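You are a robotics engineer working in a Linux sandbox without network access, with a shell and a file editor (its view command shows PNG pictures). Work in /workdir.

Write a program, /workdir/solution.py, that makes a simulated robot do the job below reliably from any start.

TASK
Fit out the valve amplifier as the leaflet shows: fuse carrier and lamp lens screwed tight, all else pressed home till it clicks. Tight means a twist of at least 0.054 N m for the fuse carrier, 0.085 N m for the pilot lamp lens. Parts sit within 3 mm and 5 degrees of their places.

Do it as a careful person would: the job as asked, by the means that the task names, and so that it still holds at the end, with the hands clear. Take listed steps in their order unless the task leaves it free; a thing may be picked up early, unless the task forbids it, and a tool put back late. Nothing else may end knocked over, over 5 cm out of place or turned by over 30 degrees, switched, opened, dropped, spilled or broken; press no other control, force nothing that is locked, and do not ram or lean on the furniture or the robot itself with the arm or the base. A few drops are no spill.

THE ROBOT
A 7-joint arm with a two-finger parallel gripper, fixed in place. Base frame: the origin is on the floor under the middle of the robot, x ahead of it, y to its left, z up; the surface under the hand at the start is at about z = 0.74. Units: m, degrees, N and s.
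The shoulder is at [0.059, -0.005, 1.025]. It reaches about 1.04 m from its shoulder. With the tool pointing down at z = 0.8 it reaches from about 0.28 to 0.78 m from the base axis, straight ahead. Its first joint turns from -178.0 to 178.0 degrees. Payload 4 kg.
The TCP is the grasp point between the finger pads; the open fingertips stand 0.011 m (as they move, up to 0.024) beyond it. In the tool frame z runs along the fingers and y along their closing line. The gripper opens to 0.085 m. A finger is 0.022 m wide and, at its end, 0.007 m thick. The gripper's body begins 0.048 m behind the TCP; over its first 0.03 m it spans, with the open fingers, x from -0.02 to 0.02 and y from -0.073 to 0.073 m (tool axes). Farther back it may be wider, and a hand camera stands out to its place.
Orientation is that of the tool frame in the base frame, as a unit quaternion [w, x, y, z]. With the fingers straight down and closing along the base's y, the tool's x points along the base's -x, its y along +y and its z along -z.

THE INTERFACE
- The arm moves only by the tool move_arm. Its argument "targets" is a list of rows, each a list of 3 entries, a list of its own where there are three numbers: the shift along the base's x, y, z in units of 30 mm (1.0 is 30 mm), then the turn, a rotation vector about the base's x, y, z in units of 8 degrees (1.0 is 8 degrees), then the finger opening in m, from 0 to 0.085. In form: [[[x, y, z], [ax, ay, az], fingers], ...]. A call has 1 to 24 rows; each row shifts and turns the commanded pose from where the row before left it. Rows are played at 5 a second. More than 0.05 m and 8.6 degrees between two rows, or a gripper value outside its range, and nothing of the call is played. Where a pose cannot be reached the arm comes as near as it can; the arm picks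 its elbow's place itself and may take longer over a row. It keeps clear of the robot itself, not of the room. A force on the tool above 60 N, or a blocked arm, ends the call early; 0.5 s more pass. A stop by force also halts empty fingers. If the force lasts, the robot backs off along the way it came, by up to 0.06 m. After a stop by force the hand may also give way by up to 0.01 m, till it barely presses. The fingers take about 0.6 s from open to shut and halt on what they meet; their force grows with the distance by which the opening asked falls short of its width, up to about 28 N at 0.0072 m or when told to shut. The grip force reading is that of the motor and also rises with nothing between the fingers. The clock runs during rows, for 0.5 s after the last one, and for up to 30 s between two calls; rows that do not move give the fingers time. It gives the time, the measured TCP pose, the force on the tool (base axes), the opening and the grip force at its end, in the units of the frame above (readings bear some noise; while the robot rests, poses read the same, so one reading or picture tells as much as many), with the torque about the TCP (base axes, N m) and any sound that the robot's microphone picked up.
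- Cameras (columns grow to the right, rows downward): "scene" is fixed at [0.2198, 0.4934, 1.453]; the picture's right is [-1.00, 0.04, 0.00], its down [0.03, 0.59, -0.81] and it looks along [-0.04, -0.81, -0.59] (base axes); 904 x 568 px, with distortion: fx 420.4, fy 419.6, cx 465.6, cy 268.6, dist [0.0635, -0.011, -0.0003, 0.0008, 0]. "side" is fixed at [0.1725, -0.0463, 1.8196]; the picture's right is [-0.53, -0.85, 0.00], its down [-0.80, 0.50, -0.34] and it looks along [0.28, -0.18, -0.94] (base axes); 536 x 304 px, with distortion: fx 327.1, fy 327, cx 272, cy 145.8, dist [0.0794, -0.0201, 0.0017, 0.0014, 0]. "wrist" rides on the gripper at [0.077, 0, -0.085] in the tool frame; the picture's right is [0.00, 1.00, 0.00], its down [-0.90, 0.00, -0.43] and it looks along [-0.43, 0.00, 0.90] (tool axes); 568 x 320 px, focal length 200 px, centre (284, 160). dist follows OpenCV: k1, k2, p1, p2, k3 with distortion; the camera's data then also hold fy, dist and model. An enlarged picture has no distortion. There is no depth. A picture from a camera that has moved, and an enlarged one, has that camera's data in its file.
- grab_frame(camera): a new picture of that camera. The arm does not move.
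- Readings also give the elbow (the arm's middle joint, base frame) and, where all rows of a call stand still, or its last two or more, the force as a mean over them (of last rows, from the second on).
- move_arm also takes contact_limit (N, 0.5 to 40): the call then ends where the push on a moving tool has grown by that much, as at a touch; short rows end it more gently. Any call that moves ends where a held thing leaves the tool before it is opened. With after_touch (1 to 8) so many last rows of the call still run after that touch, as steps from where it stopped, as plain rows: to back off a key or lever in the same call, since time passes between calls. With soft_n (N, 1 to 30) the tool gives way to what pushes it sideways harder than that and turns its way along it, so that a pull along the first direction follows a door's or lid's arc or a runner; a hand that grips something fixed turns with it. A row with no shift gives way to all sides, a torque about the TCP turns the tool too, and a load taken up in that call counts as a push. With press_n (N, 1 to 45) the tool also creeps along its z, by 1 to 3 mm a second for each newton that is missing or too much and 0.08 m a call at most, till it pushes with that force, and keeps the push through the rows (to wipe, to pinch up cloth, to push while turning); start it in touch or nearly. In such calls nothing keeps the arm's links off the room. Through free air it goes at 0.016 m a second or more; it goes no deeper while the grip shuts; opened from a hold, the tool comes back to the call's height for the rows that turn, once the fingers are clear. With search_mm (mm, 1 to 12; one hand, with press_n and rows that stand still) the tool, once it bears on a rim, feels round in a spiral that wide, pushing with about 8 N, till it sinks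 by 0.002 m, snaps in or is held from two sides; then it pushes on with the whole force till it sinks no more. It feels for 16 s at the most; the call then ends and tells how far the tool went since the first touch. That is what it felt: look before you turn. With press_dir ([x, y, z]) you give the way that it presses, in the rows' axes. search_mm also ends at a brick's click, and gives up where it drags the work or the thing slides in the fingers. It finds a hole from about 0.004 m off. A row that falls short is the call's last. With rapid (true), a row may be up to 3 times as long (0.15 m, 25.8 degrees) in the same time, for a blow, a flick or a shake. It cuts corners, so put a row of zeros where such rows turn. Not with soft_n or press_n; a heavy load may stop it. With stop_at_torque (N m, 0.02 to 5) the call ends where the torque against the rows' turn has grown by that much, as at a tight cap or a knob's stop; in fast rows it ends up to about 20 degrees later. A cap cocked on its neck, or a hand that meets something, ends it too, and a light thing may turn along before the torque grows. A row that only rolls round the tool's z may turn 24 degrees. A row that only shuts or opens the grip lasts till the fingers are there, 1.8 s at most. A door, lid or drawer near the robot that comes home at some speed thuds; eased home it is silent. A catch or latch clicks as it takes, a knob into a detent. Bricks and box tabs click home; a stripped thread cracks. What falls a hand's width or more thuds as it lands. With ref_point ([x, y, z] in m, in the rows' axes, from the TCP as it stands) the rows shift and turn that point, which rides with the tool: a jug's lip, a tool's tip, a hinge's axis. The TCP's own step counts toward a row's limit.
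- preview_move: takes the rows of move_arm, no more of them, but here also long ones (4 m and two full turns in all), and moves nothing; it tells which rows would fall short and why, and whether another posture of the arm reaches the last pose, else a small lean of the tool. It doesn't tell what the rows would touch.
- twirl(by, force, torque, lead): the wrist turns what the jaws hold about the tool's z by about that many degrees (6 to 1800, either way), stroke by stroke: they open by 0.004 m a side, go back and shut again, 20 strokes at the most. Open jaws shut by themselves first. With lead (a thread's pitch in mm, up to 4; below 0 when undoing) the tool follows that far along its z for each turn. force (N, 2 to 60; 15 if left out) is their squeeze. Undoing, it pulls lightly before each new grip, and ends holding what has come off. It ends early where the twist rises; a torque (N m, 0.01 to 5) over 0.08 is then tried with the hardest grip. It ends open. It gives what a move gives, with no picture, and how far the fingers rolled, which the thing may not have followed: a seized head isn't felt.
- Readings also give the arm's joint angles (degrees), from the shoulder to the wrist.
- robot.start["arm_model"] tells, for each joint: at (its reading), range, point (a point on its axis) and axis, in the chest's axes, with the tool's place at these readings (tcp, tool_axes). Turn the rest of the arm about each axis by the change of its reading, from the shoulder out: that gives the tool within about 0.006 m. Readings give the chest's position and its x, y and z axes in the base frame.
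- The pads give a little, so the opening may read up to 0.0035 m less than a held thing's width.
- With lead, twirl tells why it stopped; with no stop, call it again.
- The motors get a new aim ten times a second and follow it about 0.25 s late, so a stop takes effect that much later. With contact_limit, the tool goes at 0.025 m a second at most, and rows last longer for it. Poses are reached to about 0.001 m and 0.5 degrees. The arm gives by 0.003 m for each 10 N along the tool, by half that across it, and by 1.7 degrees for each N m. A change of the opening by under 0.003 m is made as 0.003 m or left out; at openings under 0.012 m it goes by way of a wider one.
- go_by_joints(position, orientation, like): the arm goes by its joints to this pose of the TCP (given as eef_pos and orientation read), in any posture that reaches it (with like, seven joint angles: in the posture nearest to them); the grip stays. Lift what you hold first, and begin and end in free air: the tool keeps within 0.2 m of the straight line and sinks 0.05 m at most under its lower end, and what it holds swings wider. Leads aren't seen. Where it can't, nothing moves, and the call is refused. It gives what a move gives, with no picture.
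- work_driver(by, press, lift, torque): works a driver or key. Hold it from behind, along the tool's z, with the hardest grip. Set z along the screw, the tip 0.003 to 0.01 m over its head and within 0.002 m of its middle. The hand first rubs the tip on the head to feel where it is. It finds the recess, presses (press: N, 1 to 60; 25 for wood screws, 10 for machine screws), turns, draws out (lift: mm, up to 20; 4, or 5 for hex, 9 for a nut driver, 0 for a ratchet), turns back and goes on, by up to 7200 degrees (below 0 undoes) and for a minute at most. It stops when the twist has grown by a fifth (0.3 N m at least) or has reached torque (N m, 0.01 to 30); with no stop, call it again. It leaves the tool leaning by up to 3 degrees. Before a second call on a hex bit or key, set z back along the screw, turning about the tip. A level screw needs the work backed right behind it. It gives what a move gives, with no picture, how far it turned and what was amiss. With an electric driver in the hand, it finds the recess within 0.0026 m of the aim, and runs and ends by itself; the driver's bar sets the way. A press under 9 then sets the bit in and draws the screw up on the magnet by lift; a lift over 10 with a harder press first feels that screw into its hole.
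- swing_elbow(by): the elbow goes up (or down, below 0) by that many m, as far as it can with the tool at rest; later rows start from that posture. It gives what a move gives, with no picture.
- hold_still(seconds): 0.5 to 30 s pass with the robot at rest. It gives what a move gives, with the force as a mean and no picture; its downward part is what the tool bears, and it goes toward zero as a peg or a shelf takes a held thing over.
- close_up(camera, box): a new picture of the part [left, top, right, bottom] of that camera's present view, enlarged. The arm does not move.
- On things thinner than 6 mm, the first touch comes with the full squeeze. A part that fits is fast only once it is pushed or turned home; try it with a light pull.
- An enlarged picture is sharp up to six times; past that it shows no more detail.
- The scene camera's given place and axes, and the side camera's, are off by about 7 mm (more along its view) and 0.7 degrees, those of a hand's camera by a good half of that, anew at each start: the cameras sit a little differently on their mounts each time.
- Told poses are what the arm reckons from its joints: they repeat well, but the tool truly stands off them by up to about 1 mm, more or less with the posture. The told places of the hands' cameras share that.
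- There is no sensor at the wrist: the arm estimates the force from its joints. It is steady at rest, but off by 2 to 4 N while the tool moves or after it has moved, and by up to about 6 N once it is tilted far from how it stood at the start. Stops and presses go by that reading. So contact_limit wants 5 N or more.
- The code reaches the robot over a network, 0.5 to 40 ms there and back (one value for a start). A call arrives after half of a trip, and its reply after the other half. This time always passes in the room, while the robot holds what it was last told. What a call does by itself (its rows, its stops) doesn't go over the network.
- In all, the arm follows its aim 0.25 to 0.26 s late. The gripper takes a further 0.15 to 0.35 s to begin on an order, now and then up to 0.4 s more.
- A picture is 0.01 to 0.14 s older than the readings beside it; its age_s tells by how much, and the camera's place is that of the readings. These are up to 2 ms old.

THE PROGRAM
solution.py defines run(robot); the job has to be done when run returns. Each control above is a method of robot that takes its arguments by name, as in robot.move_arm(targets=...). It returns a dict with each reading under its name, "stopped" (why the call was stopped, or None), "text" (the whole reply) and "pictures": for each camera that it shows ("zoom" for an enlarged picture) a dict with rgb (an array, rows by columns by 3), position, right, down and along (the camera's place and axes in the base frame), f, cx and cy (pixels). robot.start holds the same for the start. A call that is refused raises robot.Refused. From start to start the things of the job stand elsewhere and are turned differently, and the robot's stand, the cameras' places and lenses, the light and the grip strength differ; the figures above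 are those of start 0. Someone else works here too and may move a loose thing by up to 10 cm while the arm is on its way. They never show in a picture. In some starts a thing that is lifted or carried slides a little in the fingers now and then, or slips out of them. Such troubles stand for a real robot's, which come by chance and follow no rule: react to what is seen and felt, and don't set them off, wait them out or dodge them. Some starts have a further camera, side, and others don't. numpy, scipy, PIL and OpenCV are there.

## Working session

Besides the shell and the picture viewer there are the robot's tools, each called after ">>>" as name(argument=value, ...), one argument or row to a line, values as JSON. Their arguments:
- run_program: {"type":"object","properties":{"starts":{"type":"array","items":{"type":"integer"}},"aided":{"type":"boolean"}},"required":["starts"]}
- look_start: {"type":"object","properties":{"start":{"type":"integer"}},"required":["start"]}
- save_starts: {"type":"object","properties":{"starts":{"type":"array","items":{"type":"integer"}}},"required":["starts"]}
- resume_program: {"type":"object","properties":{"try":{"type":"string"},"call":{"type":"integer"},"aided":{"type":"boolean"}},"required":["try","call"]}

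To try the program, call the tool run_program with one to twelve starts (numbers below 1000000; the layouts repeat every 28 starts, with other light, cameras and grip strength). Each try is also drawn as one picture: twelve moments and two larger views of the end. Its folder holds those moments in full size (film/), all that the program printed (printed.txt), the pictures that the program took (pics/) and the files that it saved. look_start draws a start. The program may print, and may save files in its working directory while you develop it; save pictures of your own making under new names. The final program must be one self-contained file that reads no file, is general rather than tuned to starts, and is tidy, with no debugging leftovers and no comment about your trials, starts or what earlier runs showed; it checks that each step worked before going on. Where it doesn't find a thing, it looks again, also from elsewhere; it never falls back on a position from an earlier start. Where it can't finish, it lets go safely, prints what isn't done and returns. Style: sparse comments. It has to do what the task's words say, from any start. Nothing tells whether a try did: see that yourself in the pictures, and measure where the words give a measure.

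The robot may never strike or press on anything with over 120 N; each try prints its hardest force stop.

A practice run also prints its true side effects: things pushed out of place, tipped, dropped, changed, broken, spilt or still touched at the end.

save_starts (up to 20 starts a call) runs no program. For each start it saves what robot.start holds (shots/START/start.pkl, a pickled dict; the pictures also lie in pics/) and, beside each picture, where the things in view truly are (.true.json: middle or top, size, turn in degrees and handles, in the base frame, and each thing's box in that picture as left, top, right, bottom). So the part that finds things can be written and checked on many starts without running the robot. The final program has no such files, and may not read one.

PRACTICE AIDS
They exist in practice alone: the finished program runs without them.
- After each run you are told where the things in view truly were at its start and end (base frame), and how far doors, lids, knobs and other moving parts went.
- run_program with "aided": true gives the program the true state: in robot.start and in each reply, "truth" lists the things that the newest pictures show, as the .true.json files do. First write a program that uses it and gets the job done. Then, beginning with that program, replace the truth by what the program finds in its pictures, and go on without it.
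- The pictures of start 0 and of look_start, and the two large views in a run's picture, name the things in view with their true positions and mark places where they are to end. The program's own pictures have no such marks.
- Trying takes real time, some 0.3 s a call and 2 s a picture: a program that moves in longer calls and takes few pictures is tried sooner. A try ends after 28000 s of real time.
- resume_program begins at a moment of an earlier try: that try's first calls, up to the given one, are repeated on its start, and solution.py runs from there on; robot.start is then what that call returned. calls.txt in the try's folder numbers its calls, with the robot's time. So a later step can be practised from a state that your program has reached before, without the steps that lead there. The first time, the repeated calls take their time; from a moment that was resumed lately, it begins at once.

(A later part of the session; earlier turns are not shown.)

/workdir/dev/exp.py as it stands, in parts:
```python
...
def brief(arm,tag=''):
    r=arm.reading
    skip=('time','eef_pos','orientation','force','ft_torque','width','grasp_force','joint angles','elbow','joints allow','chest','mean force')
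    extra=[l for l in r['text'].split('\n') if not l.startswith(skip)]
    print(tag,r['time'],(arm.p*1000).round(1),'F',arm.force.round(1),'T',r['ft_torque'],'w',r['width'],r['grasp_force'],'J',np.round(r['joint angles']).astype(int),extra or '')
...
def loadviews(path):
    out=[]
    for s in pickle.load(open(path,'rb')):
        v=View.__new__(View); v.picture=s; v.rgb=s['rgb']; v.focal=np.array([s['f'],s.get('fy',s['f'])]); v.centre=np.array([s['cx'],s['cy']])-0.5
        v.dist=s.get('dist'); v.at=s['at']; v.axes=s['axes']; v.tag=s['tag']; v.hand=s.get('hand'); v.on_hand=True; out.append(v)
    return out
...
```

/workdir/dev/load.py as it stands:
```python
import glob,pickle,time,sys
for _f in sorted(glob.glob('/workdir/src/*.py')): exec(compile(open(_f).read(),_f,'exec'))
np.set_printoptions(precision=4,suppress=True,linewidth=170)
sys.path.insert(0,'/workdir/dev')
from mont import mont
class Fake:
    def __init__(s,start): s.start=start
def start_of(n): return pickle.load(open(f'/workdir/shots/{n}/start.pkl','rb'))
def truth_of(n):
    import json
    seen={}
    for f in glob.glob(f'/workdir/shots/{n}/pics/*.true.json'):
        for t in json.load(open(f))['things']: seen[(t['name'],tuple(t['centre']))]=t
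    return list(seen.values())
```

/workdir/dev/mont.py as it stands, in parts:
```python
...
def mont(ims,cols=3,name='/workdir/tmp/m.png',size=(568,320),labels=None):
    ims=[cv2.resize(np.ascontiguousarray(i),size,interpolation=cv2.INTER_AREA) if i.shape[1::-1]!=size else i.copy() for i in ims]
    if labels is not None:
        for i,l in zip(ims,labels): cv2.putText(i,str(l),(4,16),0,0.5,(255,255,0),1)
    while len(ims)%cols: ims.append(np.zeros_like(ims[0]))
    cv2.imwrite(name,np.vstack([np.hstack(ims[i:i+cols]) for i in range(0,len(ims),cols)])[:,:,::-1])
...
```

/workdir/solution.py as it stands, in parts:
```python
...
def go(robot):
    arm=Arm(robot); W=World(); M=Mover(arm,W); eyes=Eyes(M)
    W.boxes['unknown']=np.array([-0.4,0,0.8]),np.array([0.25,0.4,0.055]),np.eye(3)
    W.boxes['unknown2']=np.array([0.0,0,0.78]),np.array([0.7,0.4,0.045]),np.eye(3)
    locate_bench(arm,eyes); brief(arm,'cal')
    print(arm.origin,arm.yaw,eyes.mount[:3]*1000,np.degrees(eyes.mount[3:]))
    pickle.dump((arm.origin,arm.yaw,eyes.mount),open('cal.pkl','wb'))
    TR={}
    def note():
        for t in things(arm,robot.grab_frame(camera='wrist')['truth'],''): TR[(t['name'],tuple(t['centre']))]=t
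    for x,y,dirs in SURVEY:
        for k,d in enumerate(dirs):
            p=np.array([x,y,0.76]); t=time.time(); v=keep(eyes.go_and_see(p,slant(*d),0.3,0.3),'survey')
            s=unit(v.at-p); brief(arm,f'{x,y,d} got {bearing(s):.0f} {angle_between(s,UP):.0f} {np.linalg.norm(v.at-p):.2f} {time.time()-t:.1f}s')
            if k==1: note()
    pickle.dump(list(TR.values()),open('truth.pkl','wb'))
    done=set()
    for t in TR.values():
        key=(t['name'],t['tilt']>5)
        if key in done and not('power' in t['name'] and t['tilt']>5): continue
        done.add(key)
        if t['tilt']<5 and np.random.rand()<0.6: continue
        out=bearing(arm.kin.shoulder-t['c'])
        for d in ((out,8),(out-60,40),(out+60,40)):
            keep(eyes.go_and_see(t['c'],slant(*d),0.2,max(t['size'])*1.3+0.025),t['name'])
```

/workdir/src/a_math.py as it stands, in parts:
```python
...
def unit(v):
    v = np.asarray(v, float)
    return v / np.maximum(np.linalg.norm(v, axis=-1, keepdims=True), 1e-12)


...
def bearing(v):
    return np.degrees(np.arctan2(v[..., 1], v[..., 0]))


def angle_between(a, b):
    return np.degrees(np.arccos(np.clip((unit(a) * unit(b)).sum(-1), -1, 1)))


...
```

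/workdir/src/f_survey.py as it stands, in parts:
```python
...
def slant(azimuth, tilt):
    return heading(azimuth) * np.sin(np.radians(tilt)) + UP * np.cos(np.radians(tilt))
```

View /workdir/tmp/m.png

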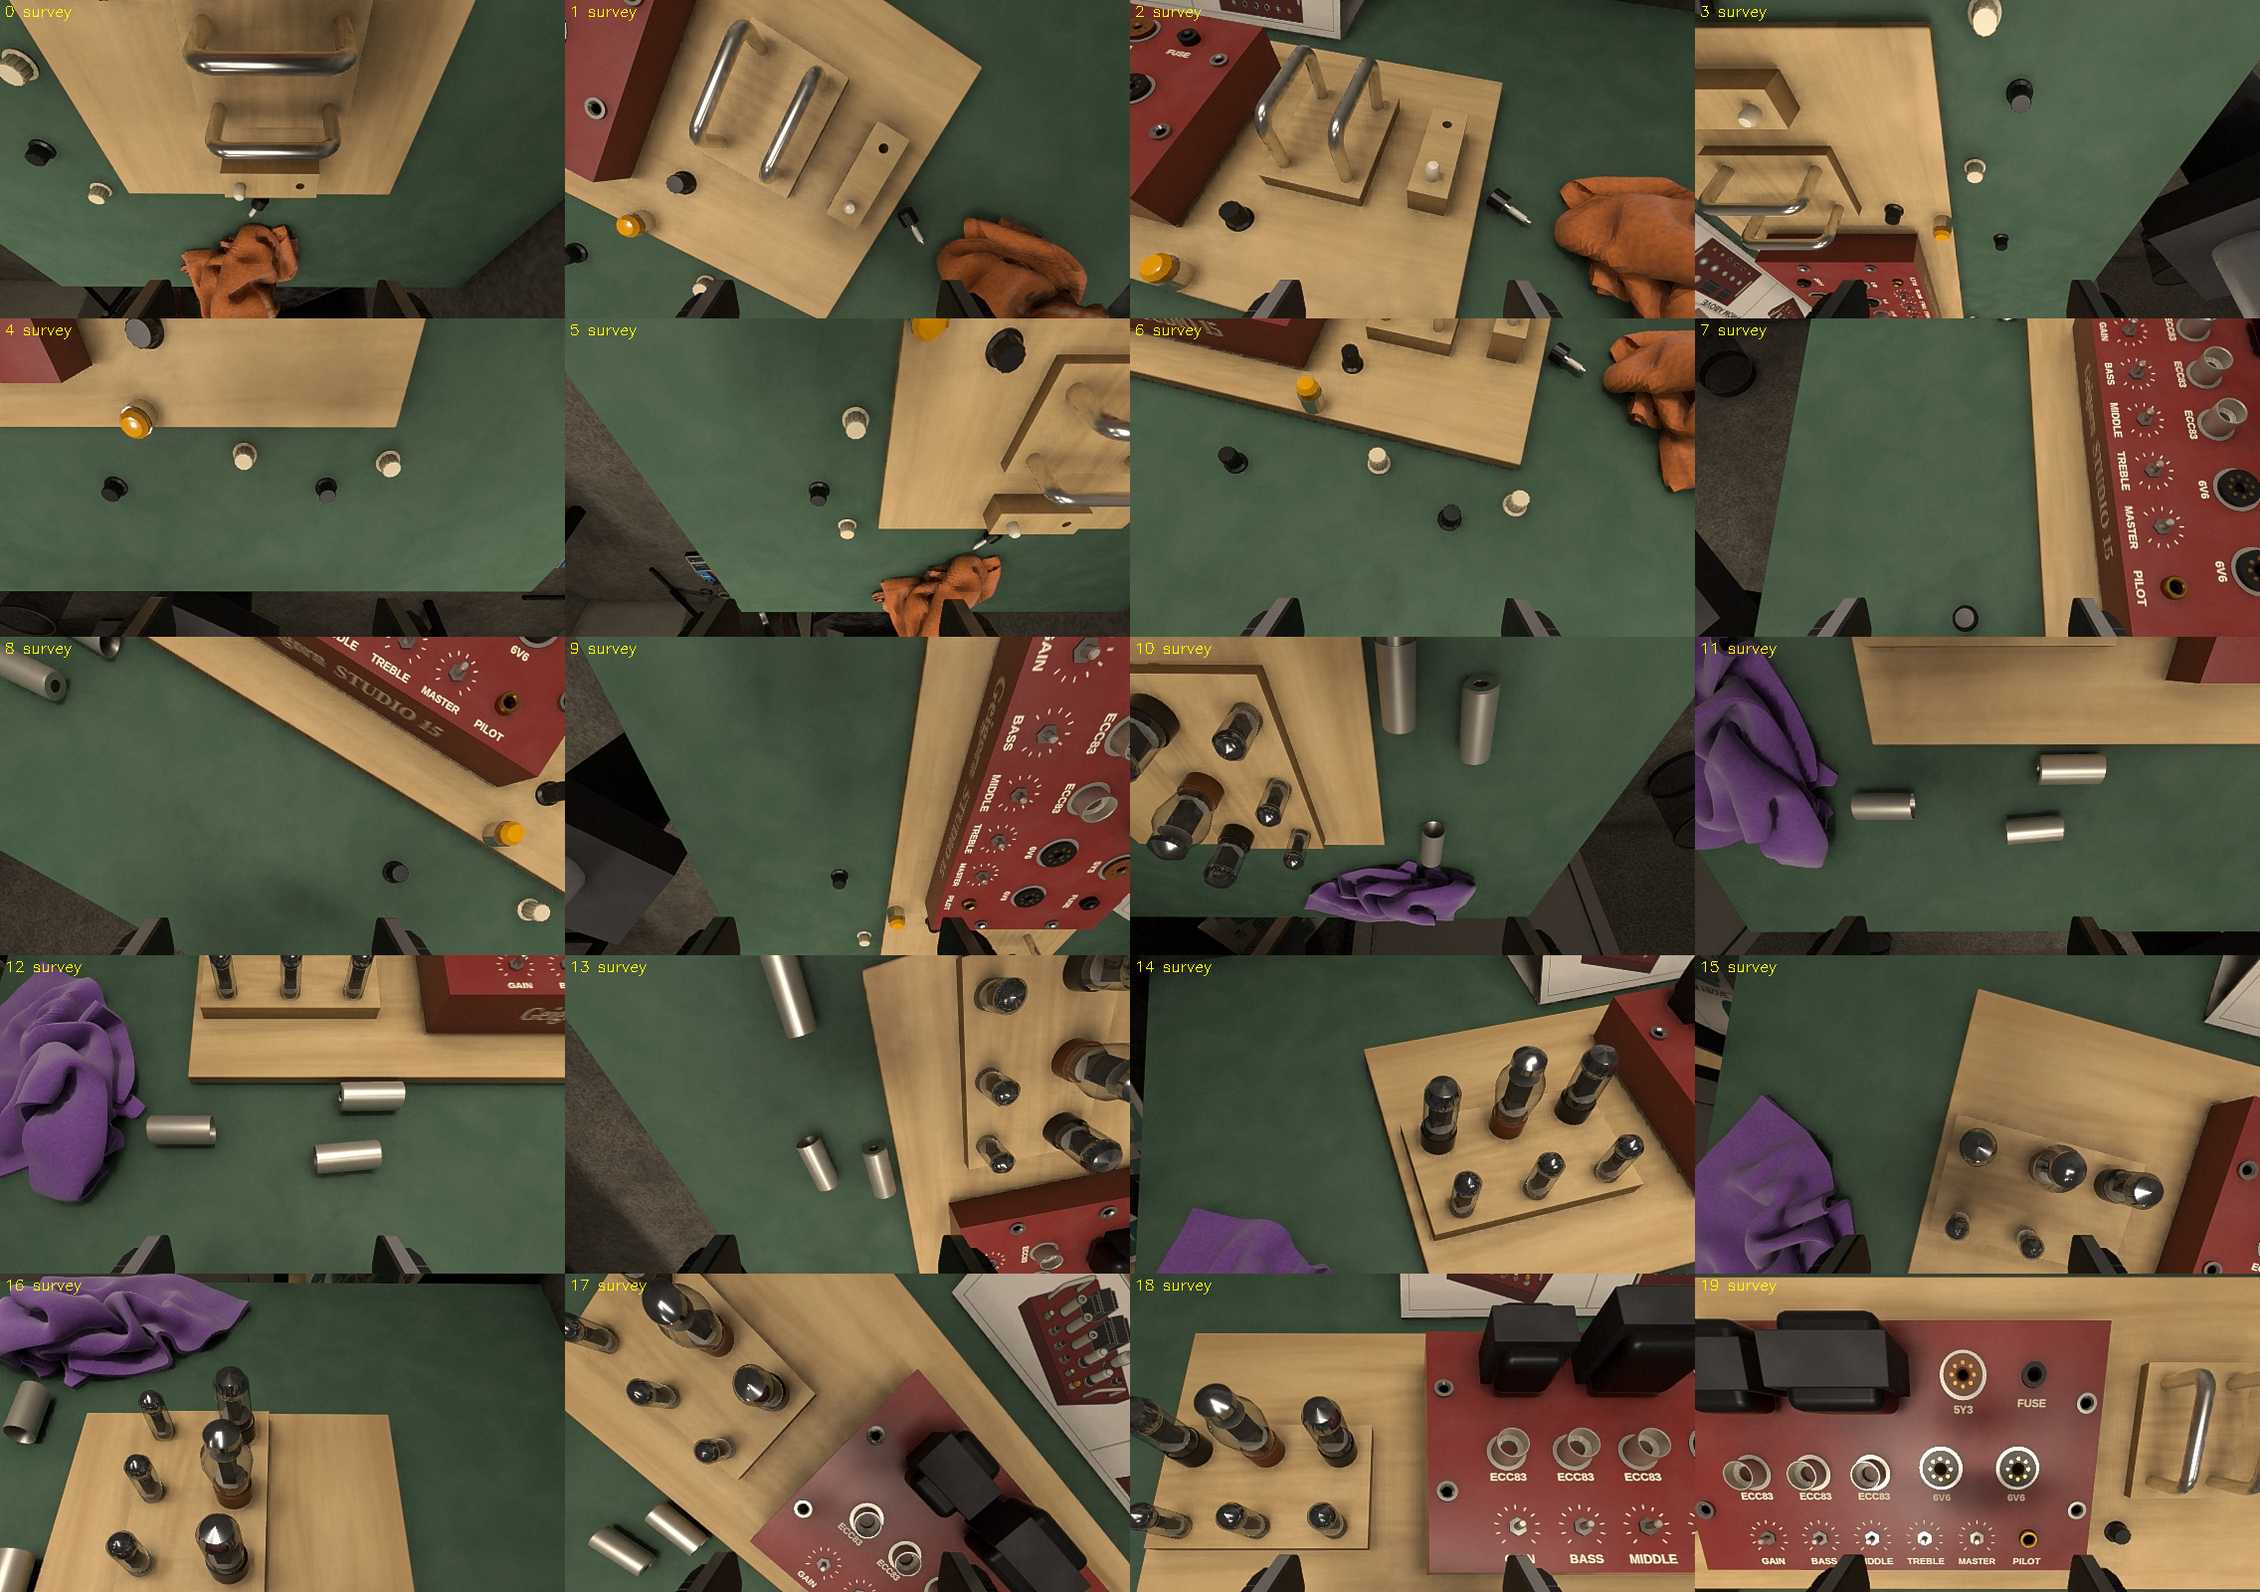

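```bash
cd /workdir; python3 - <<'E'
s=open('solution.py').read()
s=s.replace("slant(*d),0.3,0.3)","slant(*d),0.33,0.33)").replace("            s=unit(v.at-p); brief(arm,f'{x,y,d} got {bearing(s):.0f} {angle_between(s,UP):.0f} {np.linalg.norm(v.at-p):.2f} {time.time()-t:.1f}s')\n","").replace("; brief(arm,'cal')","")
open('solution.py','w').write(s)
E
```

```text
(no output)
```

>>> run_program(
  starts=[1,2,4,6,8,10,12,13],
  aided=true,
)

```text
start 1: the program ran to its end; ended at 191 s after 116 calls; force stops 0; side effects: none; picture: runs/013_start1/film.png
truly, at the start (base frame, m): valve shield middle [0.728, 0.081, 0.754], turned -147.0 degrees; small valve middle [0.812, -0.027, 0.79], turned -135.0 degrees; valve shield middle [0.764, 0.02, 0.784], turned -135.0 degrees; small valve middle [0.765, -0.074, 0.79], turned -135.0 degrees; fluted knob middle [0.16, -0.467, 0.749], turned -43.0 degrees; valve shield middle [0.55, 0.016, 0.754], turned 139.0 degrees; black-based power valve middle [0.954, -0.08, 0.755], turned 29.0 degrees; black-based power valve middle [0.676, -0.141, 0.77], turned 132.0 degrees; small valve middle [0.718, -0.12, 0.79], turned -135.0 degrees; brown-based rectifier valve middle [0.571, -0.069, 0.758], turned 153.0 degrees; fuse carrier middle [0.342, -0.653, 0.778], turned -135.0 degrees; pilot bulb middle [0.299, -0.61, 0.788], turned -135.0 degrees; fluted knob middle [0.239, -0.419, 0.749], turned -71.0 degrees; pilot lamp lens middle [0.344, -0.426, 0.769], turned 41.0 degrees; fluted knob middle [0.264, -0.394, 0.75], turned 14.0 degrees; fluted knob middle [0.33, -0.337, 0.749], turned -35.0 degrees
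truly, at the end (base frame, m): valve shield middle [0.728, 0.081, 0.754], turned -147.0 degrees; small valve middle [0.812, -0.027, 0.79], turned -135.0 degrees; valve shield middle [0.764, 0.02, 0.784], turned -135.0 degrees; small valve middle [0.765, -0.074, 0.79], turned -135.0 degrees; fluted knob middle [0.16, -0.467, 0.749], turned -43.0 degrees; valve shield middle [0.55, 0.016, 0.754], turned 139.0 degrees; black-based power valve middle [0.954, -0.08, 0.755], turned 29.0 degrees; black-based power valve middle [0.676, -0.141, 0.77], turned 132.0 degrees; small valve middle [0.718, -0.12, 0.79], turned -135.0 degrees; brown-based rectifier valve middle [0.571, -0.069, 0.758], turned 153.0 degrees; fuse carrier middle [0.342, -0.653, 0.778], turned -135.0 degrees; pilot bulb middle [0.299, -0.61, 0.788], turned -135.0 degrees; fluted knob middle [0.239, -0.419, 0.749], turned -71.0 degrees; pilot lamp lens middle [0.344, -0.426, 0.769], turned 41.0 degrees; fluted knob middle [0.264, -0.394, 0.75], turned 14.0 degrees; fluted knob middle [0.33, -0.337, 0.749], turned -35.0 degrees
dials [3, 3, 4, 4, 3, 3, 4, 3, 5, 5, 3, 3, 4, 3] 0.00031583613833000956
[ 0.5824 -0.3481 -0.0001] -135.01376182036623 [-0.3357  3.7038  2.2051] [0.1079 0.1322 0.4868]

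start 2: the program ran to its end; ended at 198 s after 122 calls; force stops 0; side effects: none; picture: runs/013_start2/film.png
truly, at the start (base frame, m): valve shield middle [0.214, 0.6, 0.784], turned -45.0 degrees; small valve middle [0.168, 0.741, 0.79], turned -45.0 degrees; valve shield middle [0.146, 0.531, 0.754], turned -89.0 degrees; small valve middle [0.215, 0.694, 0.79], turned -45.0 degrees; fluted knob middle [0.493, 0.243, 0.749], turned 156.0 degrees; valve shield middle [0.046, 0.644, 0.754], turned 104.0 degrees; black-based power valve middle [0.218, 0.791, 0.797], turned -45.0 degrees; black-based power valve middle [0.351, 0.673, 0.77], turned -133.0 degrees; small valve middle [0.262, 0.648, 0.79], turned -45.0 degrees; brown-based rectifier valve middle [0.264, 0.744, 0.804], turned -45.0 degrees; fuse carrier middle [0.77, 0.146, 0.749], turned -136.0 degrees; pilot bulb middle [0.752, 0.229, 0.788], turned -45.0 degrees; fluted knob middle [0.7, 0.075, 0.749], turned 47.0 degrees; pilot lamp lens middle [0.593, 0.13, 0.755], turned 89.0 degrees; fluted knob middle [0.55, 0.191, 0.749], turned -68.0 degrees; fluted knob middle [0.547, 0.272, 0.763], turned -109.0 degrees
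truly, at the end (base frame, m): valve shield middle [0.214, 0.6, 0.784], turned -45.0 degrees; small valve middle [0.168, 0.741, 0.79], turned -45.0 degrees; valve shield middle [0.146, 0.531, 0.754], turned -89.0 degrees; small valve middle [0.215, 0.694, 0.79], turned -45.0 degrees; fluted knob middle [0.493, 0.243, 0.749], turned 156.0 degrees; valve shield middle [0.046, 0.644, 0.754], turned 104.0 degrees; black-based power valve middle [0.218, 0.791, 0.797], turned -45.0 degrees; black-based power valve middle [0.351, 0.673, 0.77], turned -133.0 degrees; small valve middle [0.262, 0.648, 0.79], turned -45.0 degrees; brown-based rectifier valve middle [0.264, 0.744, 0.804], turned -45.0 degrees; fuse carrier middle [0.77, 0.146, 0.749], turned -136.0 degrees; pilot bulb middle [0.752, 0.229, 0.788], turned -45.0 degrees; fluted knob middle [0.7, 0.075, 0.749], turned 47.0 degrees; pilot lamp lens middle [0.593, 0.13, 0.755], turned 89.0 degrees; fluted knob middle [0.55, 0.191, 0.749], turned -68.0 degrees; fluted knob middle [0.547, 0.272, 0.763], turned -109.0 degrees
dials [3, 3, 4, 4, 3, 3, 3, 3, 5, 5, 3, 3, 4, 3] 0.00020620540697598928
[0.4899 0.5105 0.0003] -45.04174564865324 [-2.2009 -1.2534  1.0096] [-0.3486 -0.146   0.1612]

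start 4: the program ran to its end; ended at 206 s after 123 calls; force stops 0; side effects: none; picture: runs/013_start4/film.png
truly, at the start (base frame, m): valve shield middle [0.621, 0.023, 0.754], turned 120.0 degrees; small valve middle [0.812, -0.027, 0.79], turned -135.0 degrees; valve shield middle [0.67, 0.061, 0.754], turned 113.0 degrees; small valve middle [0.765, -0.074, 0.79], turned -135.0 degrees; fluted knob middle [0.206, -0.467, 0.749], turned -15.0 degrees; valve shield middle [0.642, -0.009, 0.754], turned 107.0 degrees; black-based power valve middle [1.002, -0.078, 0.755], turned 158.0 degrees; black-based power valve middle [0.677, -0.154, 0.77], turned 140.0 degrees; small valve middle [0.718, -0.12, 0.79], turned -135.0 degrees; brown-based rectifier valve middle [0.815, -0.123, 0.804], turned -135.0 degrees; fuse carrier middle [0.336, -0.743, 0.749], turned -110.0 degrees; pilot bulb middle [0.299, -0.61, 0.788], turned -135.0 degrees; fluted knob middle [0.276, -0.393, 0.749], turned -42.0 degrees; pilot lamp lens middle [0.197, -0.6, 0.755], turned -1.0 degrees; fluted knob middle [0.15, -0.549, 0.749], turned 152.0 degrees; fluted knob middle [0.346, -0.416, 0.763], turned 70.0 degrees
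truly, at the end (base frame, m): valve shield middle [0.621, 0.023, 0.754], turned 120.0 degrees; small valve middle [0.812, -0.027, 0.79], turned -135.0 degrees; valve shield middle [0.67, 0.061, 0.754], turned 113.0 degrees; small valve middle [0.765, -0.074, 0.79], turned -135.0 degrees; fluted knob middle [0.206, -0.467, 0.749], turned -15.0 degrees; valve shield middle [0.642, -0.009, 0.754], turned 107.0 degrees; black-based power valve middle [1.002, -0.078, 0.755], turned 158.0 degrees; black-based power valve middle [0.677, -0.154, 0.77], turned 140.0 degrees; small valve middle [0.718, -0.12, 0.79], turned -135.0 degrees; brown-based rectifier valve middle [0.815, -0.123, 0.804], turned -135.0 degrees; fuse carrier middle [0.336, -0.743, 0.749], turned -110.0 degrees; pilot bulb middle [0.299, -0.61, 0.788], turned -135.0 degrees; fluted knob middle [0.276, -0.393, 0.749], turned -42.0 degrees; pilot lamp lens middle [0.197, -0.6, 0.755], turned -1.0 degrees; fluted knob middle [0.15, -0.549, 0.749], turned 152.0 degrees; fluted knob middle [0.346, -0.416, 0.763], turned 70.0 degrees
dials [3, 3, 4, 5, 3, 3, 3, 3, 5, 5, 3, 3, 4, 3] 0.00024885659794547606
[ 0.5812 -0.3482 -0.0006] -134.98422645548604 [-6.8879 -0.1817  7.9179] [ 0.4812 -0.3066  0.0428]

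start 6: the program ran to its end; ended at 226 s after 136 calls; force stops 0; side effects: none; picture: runs/013_start6/film.png
truly, at the start (base frame, m): valve shield middle [0.652, -0.071, 0.754], turned 77.0 degrees; small valve middle [0.812, -0.098, 0.79], turned -135.0 degrees; valve shield middle [0.682, -0.026, 0.754], turned 105.0 degrees; small valve middle [0.765, -0.144, 0.79], turned -135.0 degrees; fluted knob middle [0.36, -0.537, 0.763], turned 118.0 degrees; valve shield middle [0.718, -0.097, 0.784], turned -135.0 degrees; black-based power valve middle [0.607, -0.196, 0.769], turned -29.0 degrees; black-based power valve middle [0.775, -0.301, 0.769], turned -78.0 degrees; small valve middle [0.718, -0.191, 0.79], turned -135.0 degrees; brown-based rectifier valve middle [0.815, -0.194, 0.804], turned -135.0 degrees; fuse carrier middle [0.492, -0.664, 0.763], turned -91.0 degrees; pilot bulb middle [0.299, -0.681, 0.788], turned -135.0 degrees; fluted knob middle [0.193, -0.476, 0.749], turned -120.0 degrees; pilot lamp lens middle [0.25, -0.501, 0.755], turned 31.0 degrees; fluted knob middle [0.298, -0.395, 0.749], turned -149.0 degrees; fluted knob middle [0.229, -0.451, 0.749], turned 167.0 degrees
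truly, at the end (base frame, m): valve shield middle [0.652, -0.071, 0.754], turned 77.0 degrees; small valve middle [0.812, -0.098, 0.79], turned -135.0 degrees; valve shield middle [0.682, -0.026, 0.754], turned 105.0 degrees; small valve middle [0.765, -0.144, 0.79], turned -135.0 degrees; fluted knob middle [0.36, -0.537, 0.763], turned 118.0 degrees; valve shield middle [0.718, -0.097, 0.784], turned -135.0 degrees; black-based power valve middle [0.607, -0.196, 0.769], turned -29.0 degrees; black-based power valve middle [0.775, -0.301, 0.769], turned -78.0 degrees; small valve middle [0.718, -0.191, 0.79], turned -135.0 degrees; brown-based rectifier valve middle [0.815, -0.194, 0.804], turned -135.0 degrees; fuse carrier middle [0.492, -0.664, 0.763], turned -91.0 degrees; pilot bulb middle [0.299, -0.681, 0.788], turned -135.0 degrees; fluted knob middle [0.193, -0.476, 0.749], turned -120.0 degrees; pilot lamp lens middle [0.25, -0.501, 0.755], turned 31.0 degrees; fluted knob middle [0.298, -0.395, 0.749], turned -149.0 degrees; fluted knob middle [0.229, -0.451, 0.749], turned 167.0 degrees
dials [3, 3, 4, 5, 3, 3, 3, 3, 5, 5, 3, 3, 4, 3] 0.00021378910680185334
[ 0.5812 -0.4194  0.0003] -134.95063170100096 [1.514  1.0999 1.0018] [-0.3701 -0.3168 -0.4262]

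start 8: the program ran to its end; ended at 184 s after 111 calls; force stops 0; side effects: none; picture: runs/013_start8/film.png
truly, at the start (base frame, m): valve shield middle [0.713, 0.059, 0.754], turned -53.0 degrees; small valve middle [0.812, -0.027, 0.79], turned -135.0 degrees; valve shield middle [0.645, -0.011, 0.754], turned 12.0 degrees; small valve middle [0.765, -0.074, 0.79], turned -135.0 degrees; fluted knob middle [0.277, -0.382, 0.749], turned -64.0 degrees; valve shield middle [0.612, -0.023, 0.754], turned 179.0 degrees; black-based power valve middle [0.861, -0.076, 0.797], turned -135.0 degrees; black-based power valve middle [0.768, -0.17, 0.797], turned -135.0 degrees; small valve middle [0.718, -0.12, 0.79], turned -135.0 degrees; brown-based rectifier valve middle [0.815, -0.123, 0.804], turned -135.0 degrees; fuse carrier middle [0.32, -0.73, 0.749], turned -56.0 degrees; pilot bulb middle [0.299, -0.61, 0.788], turned -135.0 degrees; fluted knob middle [0.234, -0.457, 0.755], turned 142.0 degrees; pilot lamp lens middle [0.193, -0.603, 0.755], turned -74.0 degrees; fluted knob middle [0.343, -0.438, 0.763], turned 147.0 degrees; fluted knob middle [0.122, -0.487, 0.749], turned 23.0 degrees
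truly, at the end (base frame, m): valve shield middle [0.713, 0.059, 0.754], turned -53.0 degrees; small valve middle [0.812, -0.027, 0.79], turned -135.0 degrees; valve shield middle [0.645, -0.011, 0.754], turned 12.0 degrees; small valve middle [0.765, -0.074, 0.79], turned -135.0 degrees; fluted knob middle [0.277, -0.382, 0.749], turned -64.0 degrees; valve shield middle [0.612, -0.023, 0.754], turned 179.0 degrees; black-based power valve middle [0.861, -0.076, 0.797], turned -135.0 degrees; black-based power valve middle [0.768, -0.17, 0.797], turned -135.0 degrees; small valve middle [0.718, -0.12, 0.79], turned -135.0 degrees; brown-based rectifier valve middle [0.815, -0.123, 0.804], turned -135.0 degrees; fuse carrier middle [0.32, -0.73, 0.749], turned -56.0 degrees; pilot bulb middle [0.299, -0.61, 0.788], turned -135.0 degrees; fluted knob middle [0.234, -0.457, 0.755], turned 142.0 degrees; pilot lamp lens middle [0.193, -0.603, 0.755], turned -74.0 degrees; fluted knob middle [0.343, -0.438, 0.763], turned 147.0 degrees; fluted knob middle [0.122, -0.487, 0.749], turned 23.0 degrees
dials [3, 3, 4, 4, 3, 3, 3, 3, 4, 4, 3, 3, 4, 3] 0.00014087867861926589
[ 0.5808 -0.35    0.0001] -135.05608967780753 [-1.2    -2.044  -0.8253] [-0.0338 -0.1365 -0.692 ]

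start 10: the program ran to its end; ended at 178 s after 111 calls; force stops 0; side effects: none; picture: runs/013_start10/film.png
truly, at the start (base frame, m): valve shield middle [0.636, -0.108, 0.784], turned -135.0 degrees; small valve middle [0.776, -0.062, 0.79], turned -135.0 degrees; valve shield middle [0.656, 0.05, 0.754], turned -155.0 degrees; small valve middle [0.73, -0.109, 0.79], turned -135.0 degrees; fluted knob middle [0.207, -0.421, 0.749], turned 48.0 degrees; valve shield middle [0.581, -0.075, 0.754], turned 6.0 degrees; black-based power valve middle [0.678, -0.226, 0.791], turned 147.0 degrees; black-based power valve middle [0.744, -0.262, 0.769], turned -73.0 degrees; small valve middle [0.683, -0.156, 0.79], turned -135.0 degrees; brown-based rectifier valve middle [0.779, -0.158, 0.804], turned -135.0 degrees; fuse carrier middle [0.306, -0.688, 0.778], turned -135.0 degrees; pilot bulb middle [0.264, -0.646, 0.788], turned -135.0 degrees; fluted knob middle [0.088, -0.525, 0.749], turned 33.0 degrees; pilot lamp lens middle [0.122, -0.598, 0.755], turned -87.0 degrees; fluted knob middle [0.239, -0.45, 0.749], turned -159.0 degrees; fluted knob middle [0.164, -0.505, 0.749], turned 111.0 degrees
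truly, at the end (base frame, m): valve shield middle [0.636, -0.108, 0.784], turned -135.0 degrees; small valve middle [0.776, -0.062, 0.79], turned -135.0 degrees; valve shield middle [0.656, 0.05, 0.754], turned -155.0 degrees; small valve middle [0.73, -0.109, 0.79], turned -135.0 degrees; fluted knob middle [0.207, -0.421, 0.749], turned 48.0 degrees; valve shield middle [0.581, -0.075, 0.754], turned 6.0 degrees; black-based power valve middle [0.678, -0.226, 0.791], turned 147.0 degrees; black-based power valve middle [0.744, -0.262, 0.769], turned -73.0 degrees; small valve middle [0.683, -0.156, 0.79], turned -135.0 degrees; brown-based rectifier valve middle [0.779, -0.158, 0.804], turned -135.0 degrees; fuse carrier middle [0.306, -0.688, 0.778], turned -135.0 degrees; pilot bulb middle [0.264, -0.646, 0.788], turned -135.0 degrees; fluted knob middle [0.088, -0.525, 0.749], turned 33.0 degrees; pilot lamp lens middle [0.122, -0.598, 0.755], turned -87.0 degrees; fluted knob middle [0.239, -0.45, 0.749], turned -159.0 degrees; fluted knob middle [0.164, -0.505, 0.749], turned 111.0 degrees
dials [3, 3, 4, 4, 3, 3, 4, 3, 5, 5, 3, 3, 4, 3] 0.00017699934135255514
[ 0.5482 -0.3843  0.0006] -134.97718874918561 [-0.5438  1.9575 -2.0397] [ 0.0325  0.4486 -0.5614]

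start 12: the program ran to its end; ended at 209 s after 126 calls; force stops 0; side effects: none; picture: runs/013_start12/film.png
truly, at the start (base frame, m): valve shield middle [0.6, -0.144, 0.784], turned -135.0 degrees; small valve middle [0.741, -0.098, 0.79], turned -135.0 degrees; valve shield middle [0.584, -0.013, 0.754], turned -31.0 degrees; small valve middle [0.694, -0.144, 0.79], turned -135.0 degrees; fluted knob middle [0.303, -0.518, 0.763], turned -4.0 degrees; valve shield middle [0.518, -0.121, 0.754], turned 171.0 degrees; black-based power valve middle [0.791, -0.147, 0.797], turned -135.0 degrees; black-based power valve middle [0.76, -0.353, 0.77], turned 140.0 degrees; small valve middle [0.648, -0.191, 0.79], turned -135.0 degrees; brown-based rectifier valve middle [0.928, -0.112, 0.758], turned -3.0 degrees; fuse carrier middle [0.207, -0.76, 0.749], turned -74.0 degrees; pilot bulb middle [0.228, -0.681, 0.788], turned -135.0 degrees; fluted knob middle [0.052, -0.571, 0.749], turned -92.0 degrees; pilot lamp lens middle [0.113, -0.559, 0.752], turned 35.0 degrees; fluted knob middle [0.142, -0.496, 0.749], turned -68.0 degrees; fluted knob middle [0.217, -0.381, 0.749], turned -108.0 degrees
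truly, at the end (base frame, m): valve shield middle [0.6, -0.144, 0.784], turned -135.0 degrees; small valve middle [0.741, -0.098, 0.79], turned -135.0 degrees; valve shield middle [0.584, -0.013, 0.754], turned -31.0 degrees; small valve middle [0.694, -0.144, 0.79], turned -135.0 degrees; fluted knob middle [0.303, -0.518, 0.763], turned -4.0 degrees; valve shield middle [0.518, -0.121, 0.754], turned 171.0 degrees; black-based power valve middle [0.791, -0.147, 0.797], turned -135.0 degrees; black-based power valve middle [0.76, -0.353, 0.77], turned 140.0 degrees; small valve middle [0.648, -0.191, 0.79], turned -135.0 degrees; brown-based rectifier valve middle [0.928, -0.112, 0.758], turned -3.0 degrees; fuse carrier middle [0.207, -0.76, 0.749], turned -74.0 degrees; pilot bulb middle [0.228, -0.681, 0.788], turned -135.0 degrees; fluted knob middle [0.052, -0.571, 0.749], turned -92.0 degrees; pilot lamp lens middle [0.113, -0.559, 0.752], turned 35.0 degrees; fluted knob middle [0.142, -0.496, 0.749], turned -68.0 degrees; fluted knob middle [0.217, -0.381, 0.749], turned -108.0 degrees
dials [3, 3, 4, 5, 3, 3, 3, 3, 5, 5, 3, 3, 4, 3] 0.00021557960834107435
[ 0.5093 -0.4201  0.0001] -135.15676850715226 [-1.4345 -1.8751 -1.1238] [ 0.1358  0.1548 -0.02  ]

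start 13: the program ran to its end; ended at 223 s after 134 calls; force stops 0; side effects: none; picture: runs/013_start13/film.png
truly, at the start (base frame, m): valve shield middle [0.123, 0.619, 0.754], turned 150.0 degrees; small valve middle [0.168, 0.741, 0.79], turned -45.0 degrees; valve shield middle [0.07, 0.606, 0.754], turned -139.0 degrees; small valve middle [0.215, 0.694, 0.79], turned -45.0 degrees; fluted knob middle [0.517, 0.163, 0.749], turned -74.0 degrees; valve shield middle [0.052, 0.693, 0.754], turned -110.0 degrees; black-based power valve middle [0.369, 0.711, 0.769], turned 169.0 degrees; black-based power valve middle [0.409, 0.755, 0.769], turned -169.0 degrees; small valve middle [0.262, 0.648, 0.79], turned -45.0 degrees; brown-based rectifier valve middle [0.216, 0.518, 0.762], turned 166.0 degrees; fuse carrier middle [0.816, 0.202, 0.749], turned -4.0 degrees; pilot bulb middle [0.752, 0.229, 0.788], turned -45.0 degrees; fluted knob middle [0.488, 0.202, 0.749], turned -114.0 degrees; pilot lamp lens middle [0.53, 0.22, 0.755], turned -35.0 degrees; fluted knob middle [0.593, 0.119, 0.749], turned -78.0 degrees; fluted knob middle [0.63, 0.059, 0.749], turned -104.0 degrees
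truly, at the end (base frame, m): valve shield middle [0.123, 0.619, 0.754], turned 150.0 degrees; small valve middle [0.168, 0.741, 0.79], turned -45.0 degrees; valve shield middle [0.07, 0.606, 0.754], turned -139.0 degrees; small valve middle [0.215, 0.694, 0.79], turned -45.0 degrees; fluted knob middle [0.517, 0.163, 0.749], turned -74.0 degrees; valve shield middle [0.052, 0.693, 0.754], turned -110.0 degrees; black-based power valve middle [0.369, 0.711, 0.769], turned 169.0 degrees; black-based power valve middle [0.409, 0.755, 0.769], turned -169.0 degrees; small valve middle [0.262, 0.648, 0.79], turned -45.0 degrees; brown-based rectifier valve middle [0.216, 0.518, 0.762], turned 166.0 degrees; fuse carrier middle [0.816, 0.202, 0.749], turned -4.0 degrees; pilot bulb middle [0.752, 0.229, 0.788], turned -45.0 degrees; fluted knob middle [0.488, 0.202, 0.749], turned -114.0 degrees; pilot lamp lens middle [0.53, 0.22, 0.755], turned -35.0 degrees; fluted knob middle [0.593, 0.119, 0.749], turned -78.0 degrees; fluted knob middle [0.63, 0.059, 0.749], turned -104.0 degrees
dials [3, 3, 4, 4, 3, 3, 4, 3, 5, 5, 3, 3, 4, 3] 8.565659184272959e-05
[0.491  0.5113 0.0003] -45.02291097497446 [ 2.6446 -1.0632 -1.201 ] [ 0.2377 -0.1164 -0.1448]
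```

```bash
cd /workdir; mkdir -p data; for d in runs/012_* runs/013_*; do n=${d##*start}; mkdir -p data/$n; cp $d/*.pkl data/$n/; cp $d/cal.pkl dev/cal$n.pkl; done; du -sh data runs; df -h . | tail -1
```

```text
184M	data
632M	runs
/dev/vda        252G  2.3G   79G   3% /
```

```bash
cd /workdir; cat > dev/t4.py <<'E'
exec(open('/workdir/dev/exp.py').read())
ims=[];lab=[]
for n in (0,1,2,4,6,8,9,10,12,13):
    V=loadviews(f'data/{n}/shots.pkl'); print(n,[(i,V[i].tag[:9]) for i in range(20,len(V),3)])
def m(L,cols=3):
    ims=[];lab=[]
    for n,i in L:
        ims.append(loadviews(f'data/{n}/shots.pkl')[i].rgb); lab.append((n,i))
    mont(ims,cols,labels=lab)
if len(sys.argv)>1: m(eval(sys.argv[1]))
E
python3 dev/t4.py
```

```text
0 [(20, 'valve shi'), (23, 'black-bas'), (26, 'black-bas'), (29, 'fuse carr')]
1 [(20, 'valve shi'), (23, 'black-bas'), (26, 'black-bas'), (29, 'brown-bas'), (32, 'fluted kn')]
2 [(20, 'valve shi'), (23, 'fluted kn'), (26, 'black-bas'), (29, 'black-bas'), (32, 'fuse carr')]
4 [(20, 'valve shi'), (23, 'black-bas'), (26, 'black-bas'), (29, 'brown-bas'), (32, 'fuse carr'), (35, 'pilot lam')]
6 [(20, 'valve shi'), (23, 'valve shi'), (26, 'black-bas'), (29, 'black-bas'), (32, 'fuse carr'), (35, 'pilot lam'), (38, 'fluted kn')]
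8 [(20, 'valve shi'), (23, 'fluted kn'), (26, 'fuse carr'), (29, 'fluted kn')]
9 [(20, 'valve shi'), (23, 'fuse carr'), (26, 'pilot bul')]
10 [(20, 'valve shi'), (23, 'black-bas'), (26, 'black-bas'), (29, 'fuse carr')]
12 [(20, 'valve shi'), (23, 'black-bas'), (26, 'black-bas'), (29, 'brown-bas'), (32, 'fuse carr'), (35, 'pilot lam')]
13 [(20, 'valve shi'), (23, 'small val'), (26, 'black-bas'), (29, 'black-bas'), (32, 'brown-bas'), (35, 'fuse carr'), (38, 'pilot bul')]
```

```bash
cd /workdir; python3 dev/t4.py "[(1,23),(1,26),(1,29),(1,30),(1,32),(2,26),(4,32),(4,35),(4,36),(8,29),(10,23),(10,24),(10,30),(12,35),(12,36),(13,23),(13,24),(13,26)]"
```

```text
0 [(20, 'valve shi'), (23, 'black-bas'), (26, 'black-bas'), (29, 'fuse carr')]
1 [(20, 'valve shi'), (23, 'black-bas'), (26, 'black-bas'), (29, 'brown-bas'), (32, 'fluted kn')]
2 [(20, 'valve shi'), (23, 'fluted kn'), (26, 'black-bas'), (29, 'black-bas'), (32, 'fuse carr')]
4 [(20, 'valve shi'), (23, 'black-bas'), (26, 'black-bas'), (29, 'brown-bas'), (32, 'fuse carr'), (35, 'pilot lam')]
6 [(20, 'valve shi'), (23, 'valve shi'), (26, 'black-bas'), (29, 'black-bas'), (32, 'fuse carr'), (35, 'pilot lam'), (38, 'fluted kn')]
8 [(20, 'valve shi'), (23, 'fluted kn'), (26, 'fuse carr'), (29, 'fluted kn')]
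9 [(20, 'valve shi'), (23, 'fuse carr'), (26, 'pilot bul')]
10 [(20, 'valve shi'), (23, 'black-bas'), (26, 'black-bas'), (29, 'fuse carr')]
12 [(20, 'valve shi'), (23, 'black-bas'), (26, 'black-bas'), (29, 'brown-bas'), (32, 'fuse carr'), (35, 'pilot lam')]
13 [(20, 'valve shi'), (23, 'small val'), (26, 'black-bas'), (29, 'black-bas'), (32, 'brown-bas'), (35, 'fuse carr'), (38, 'pilot bul')]
```

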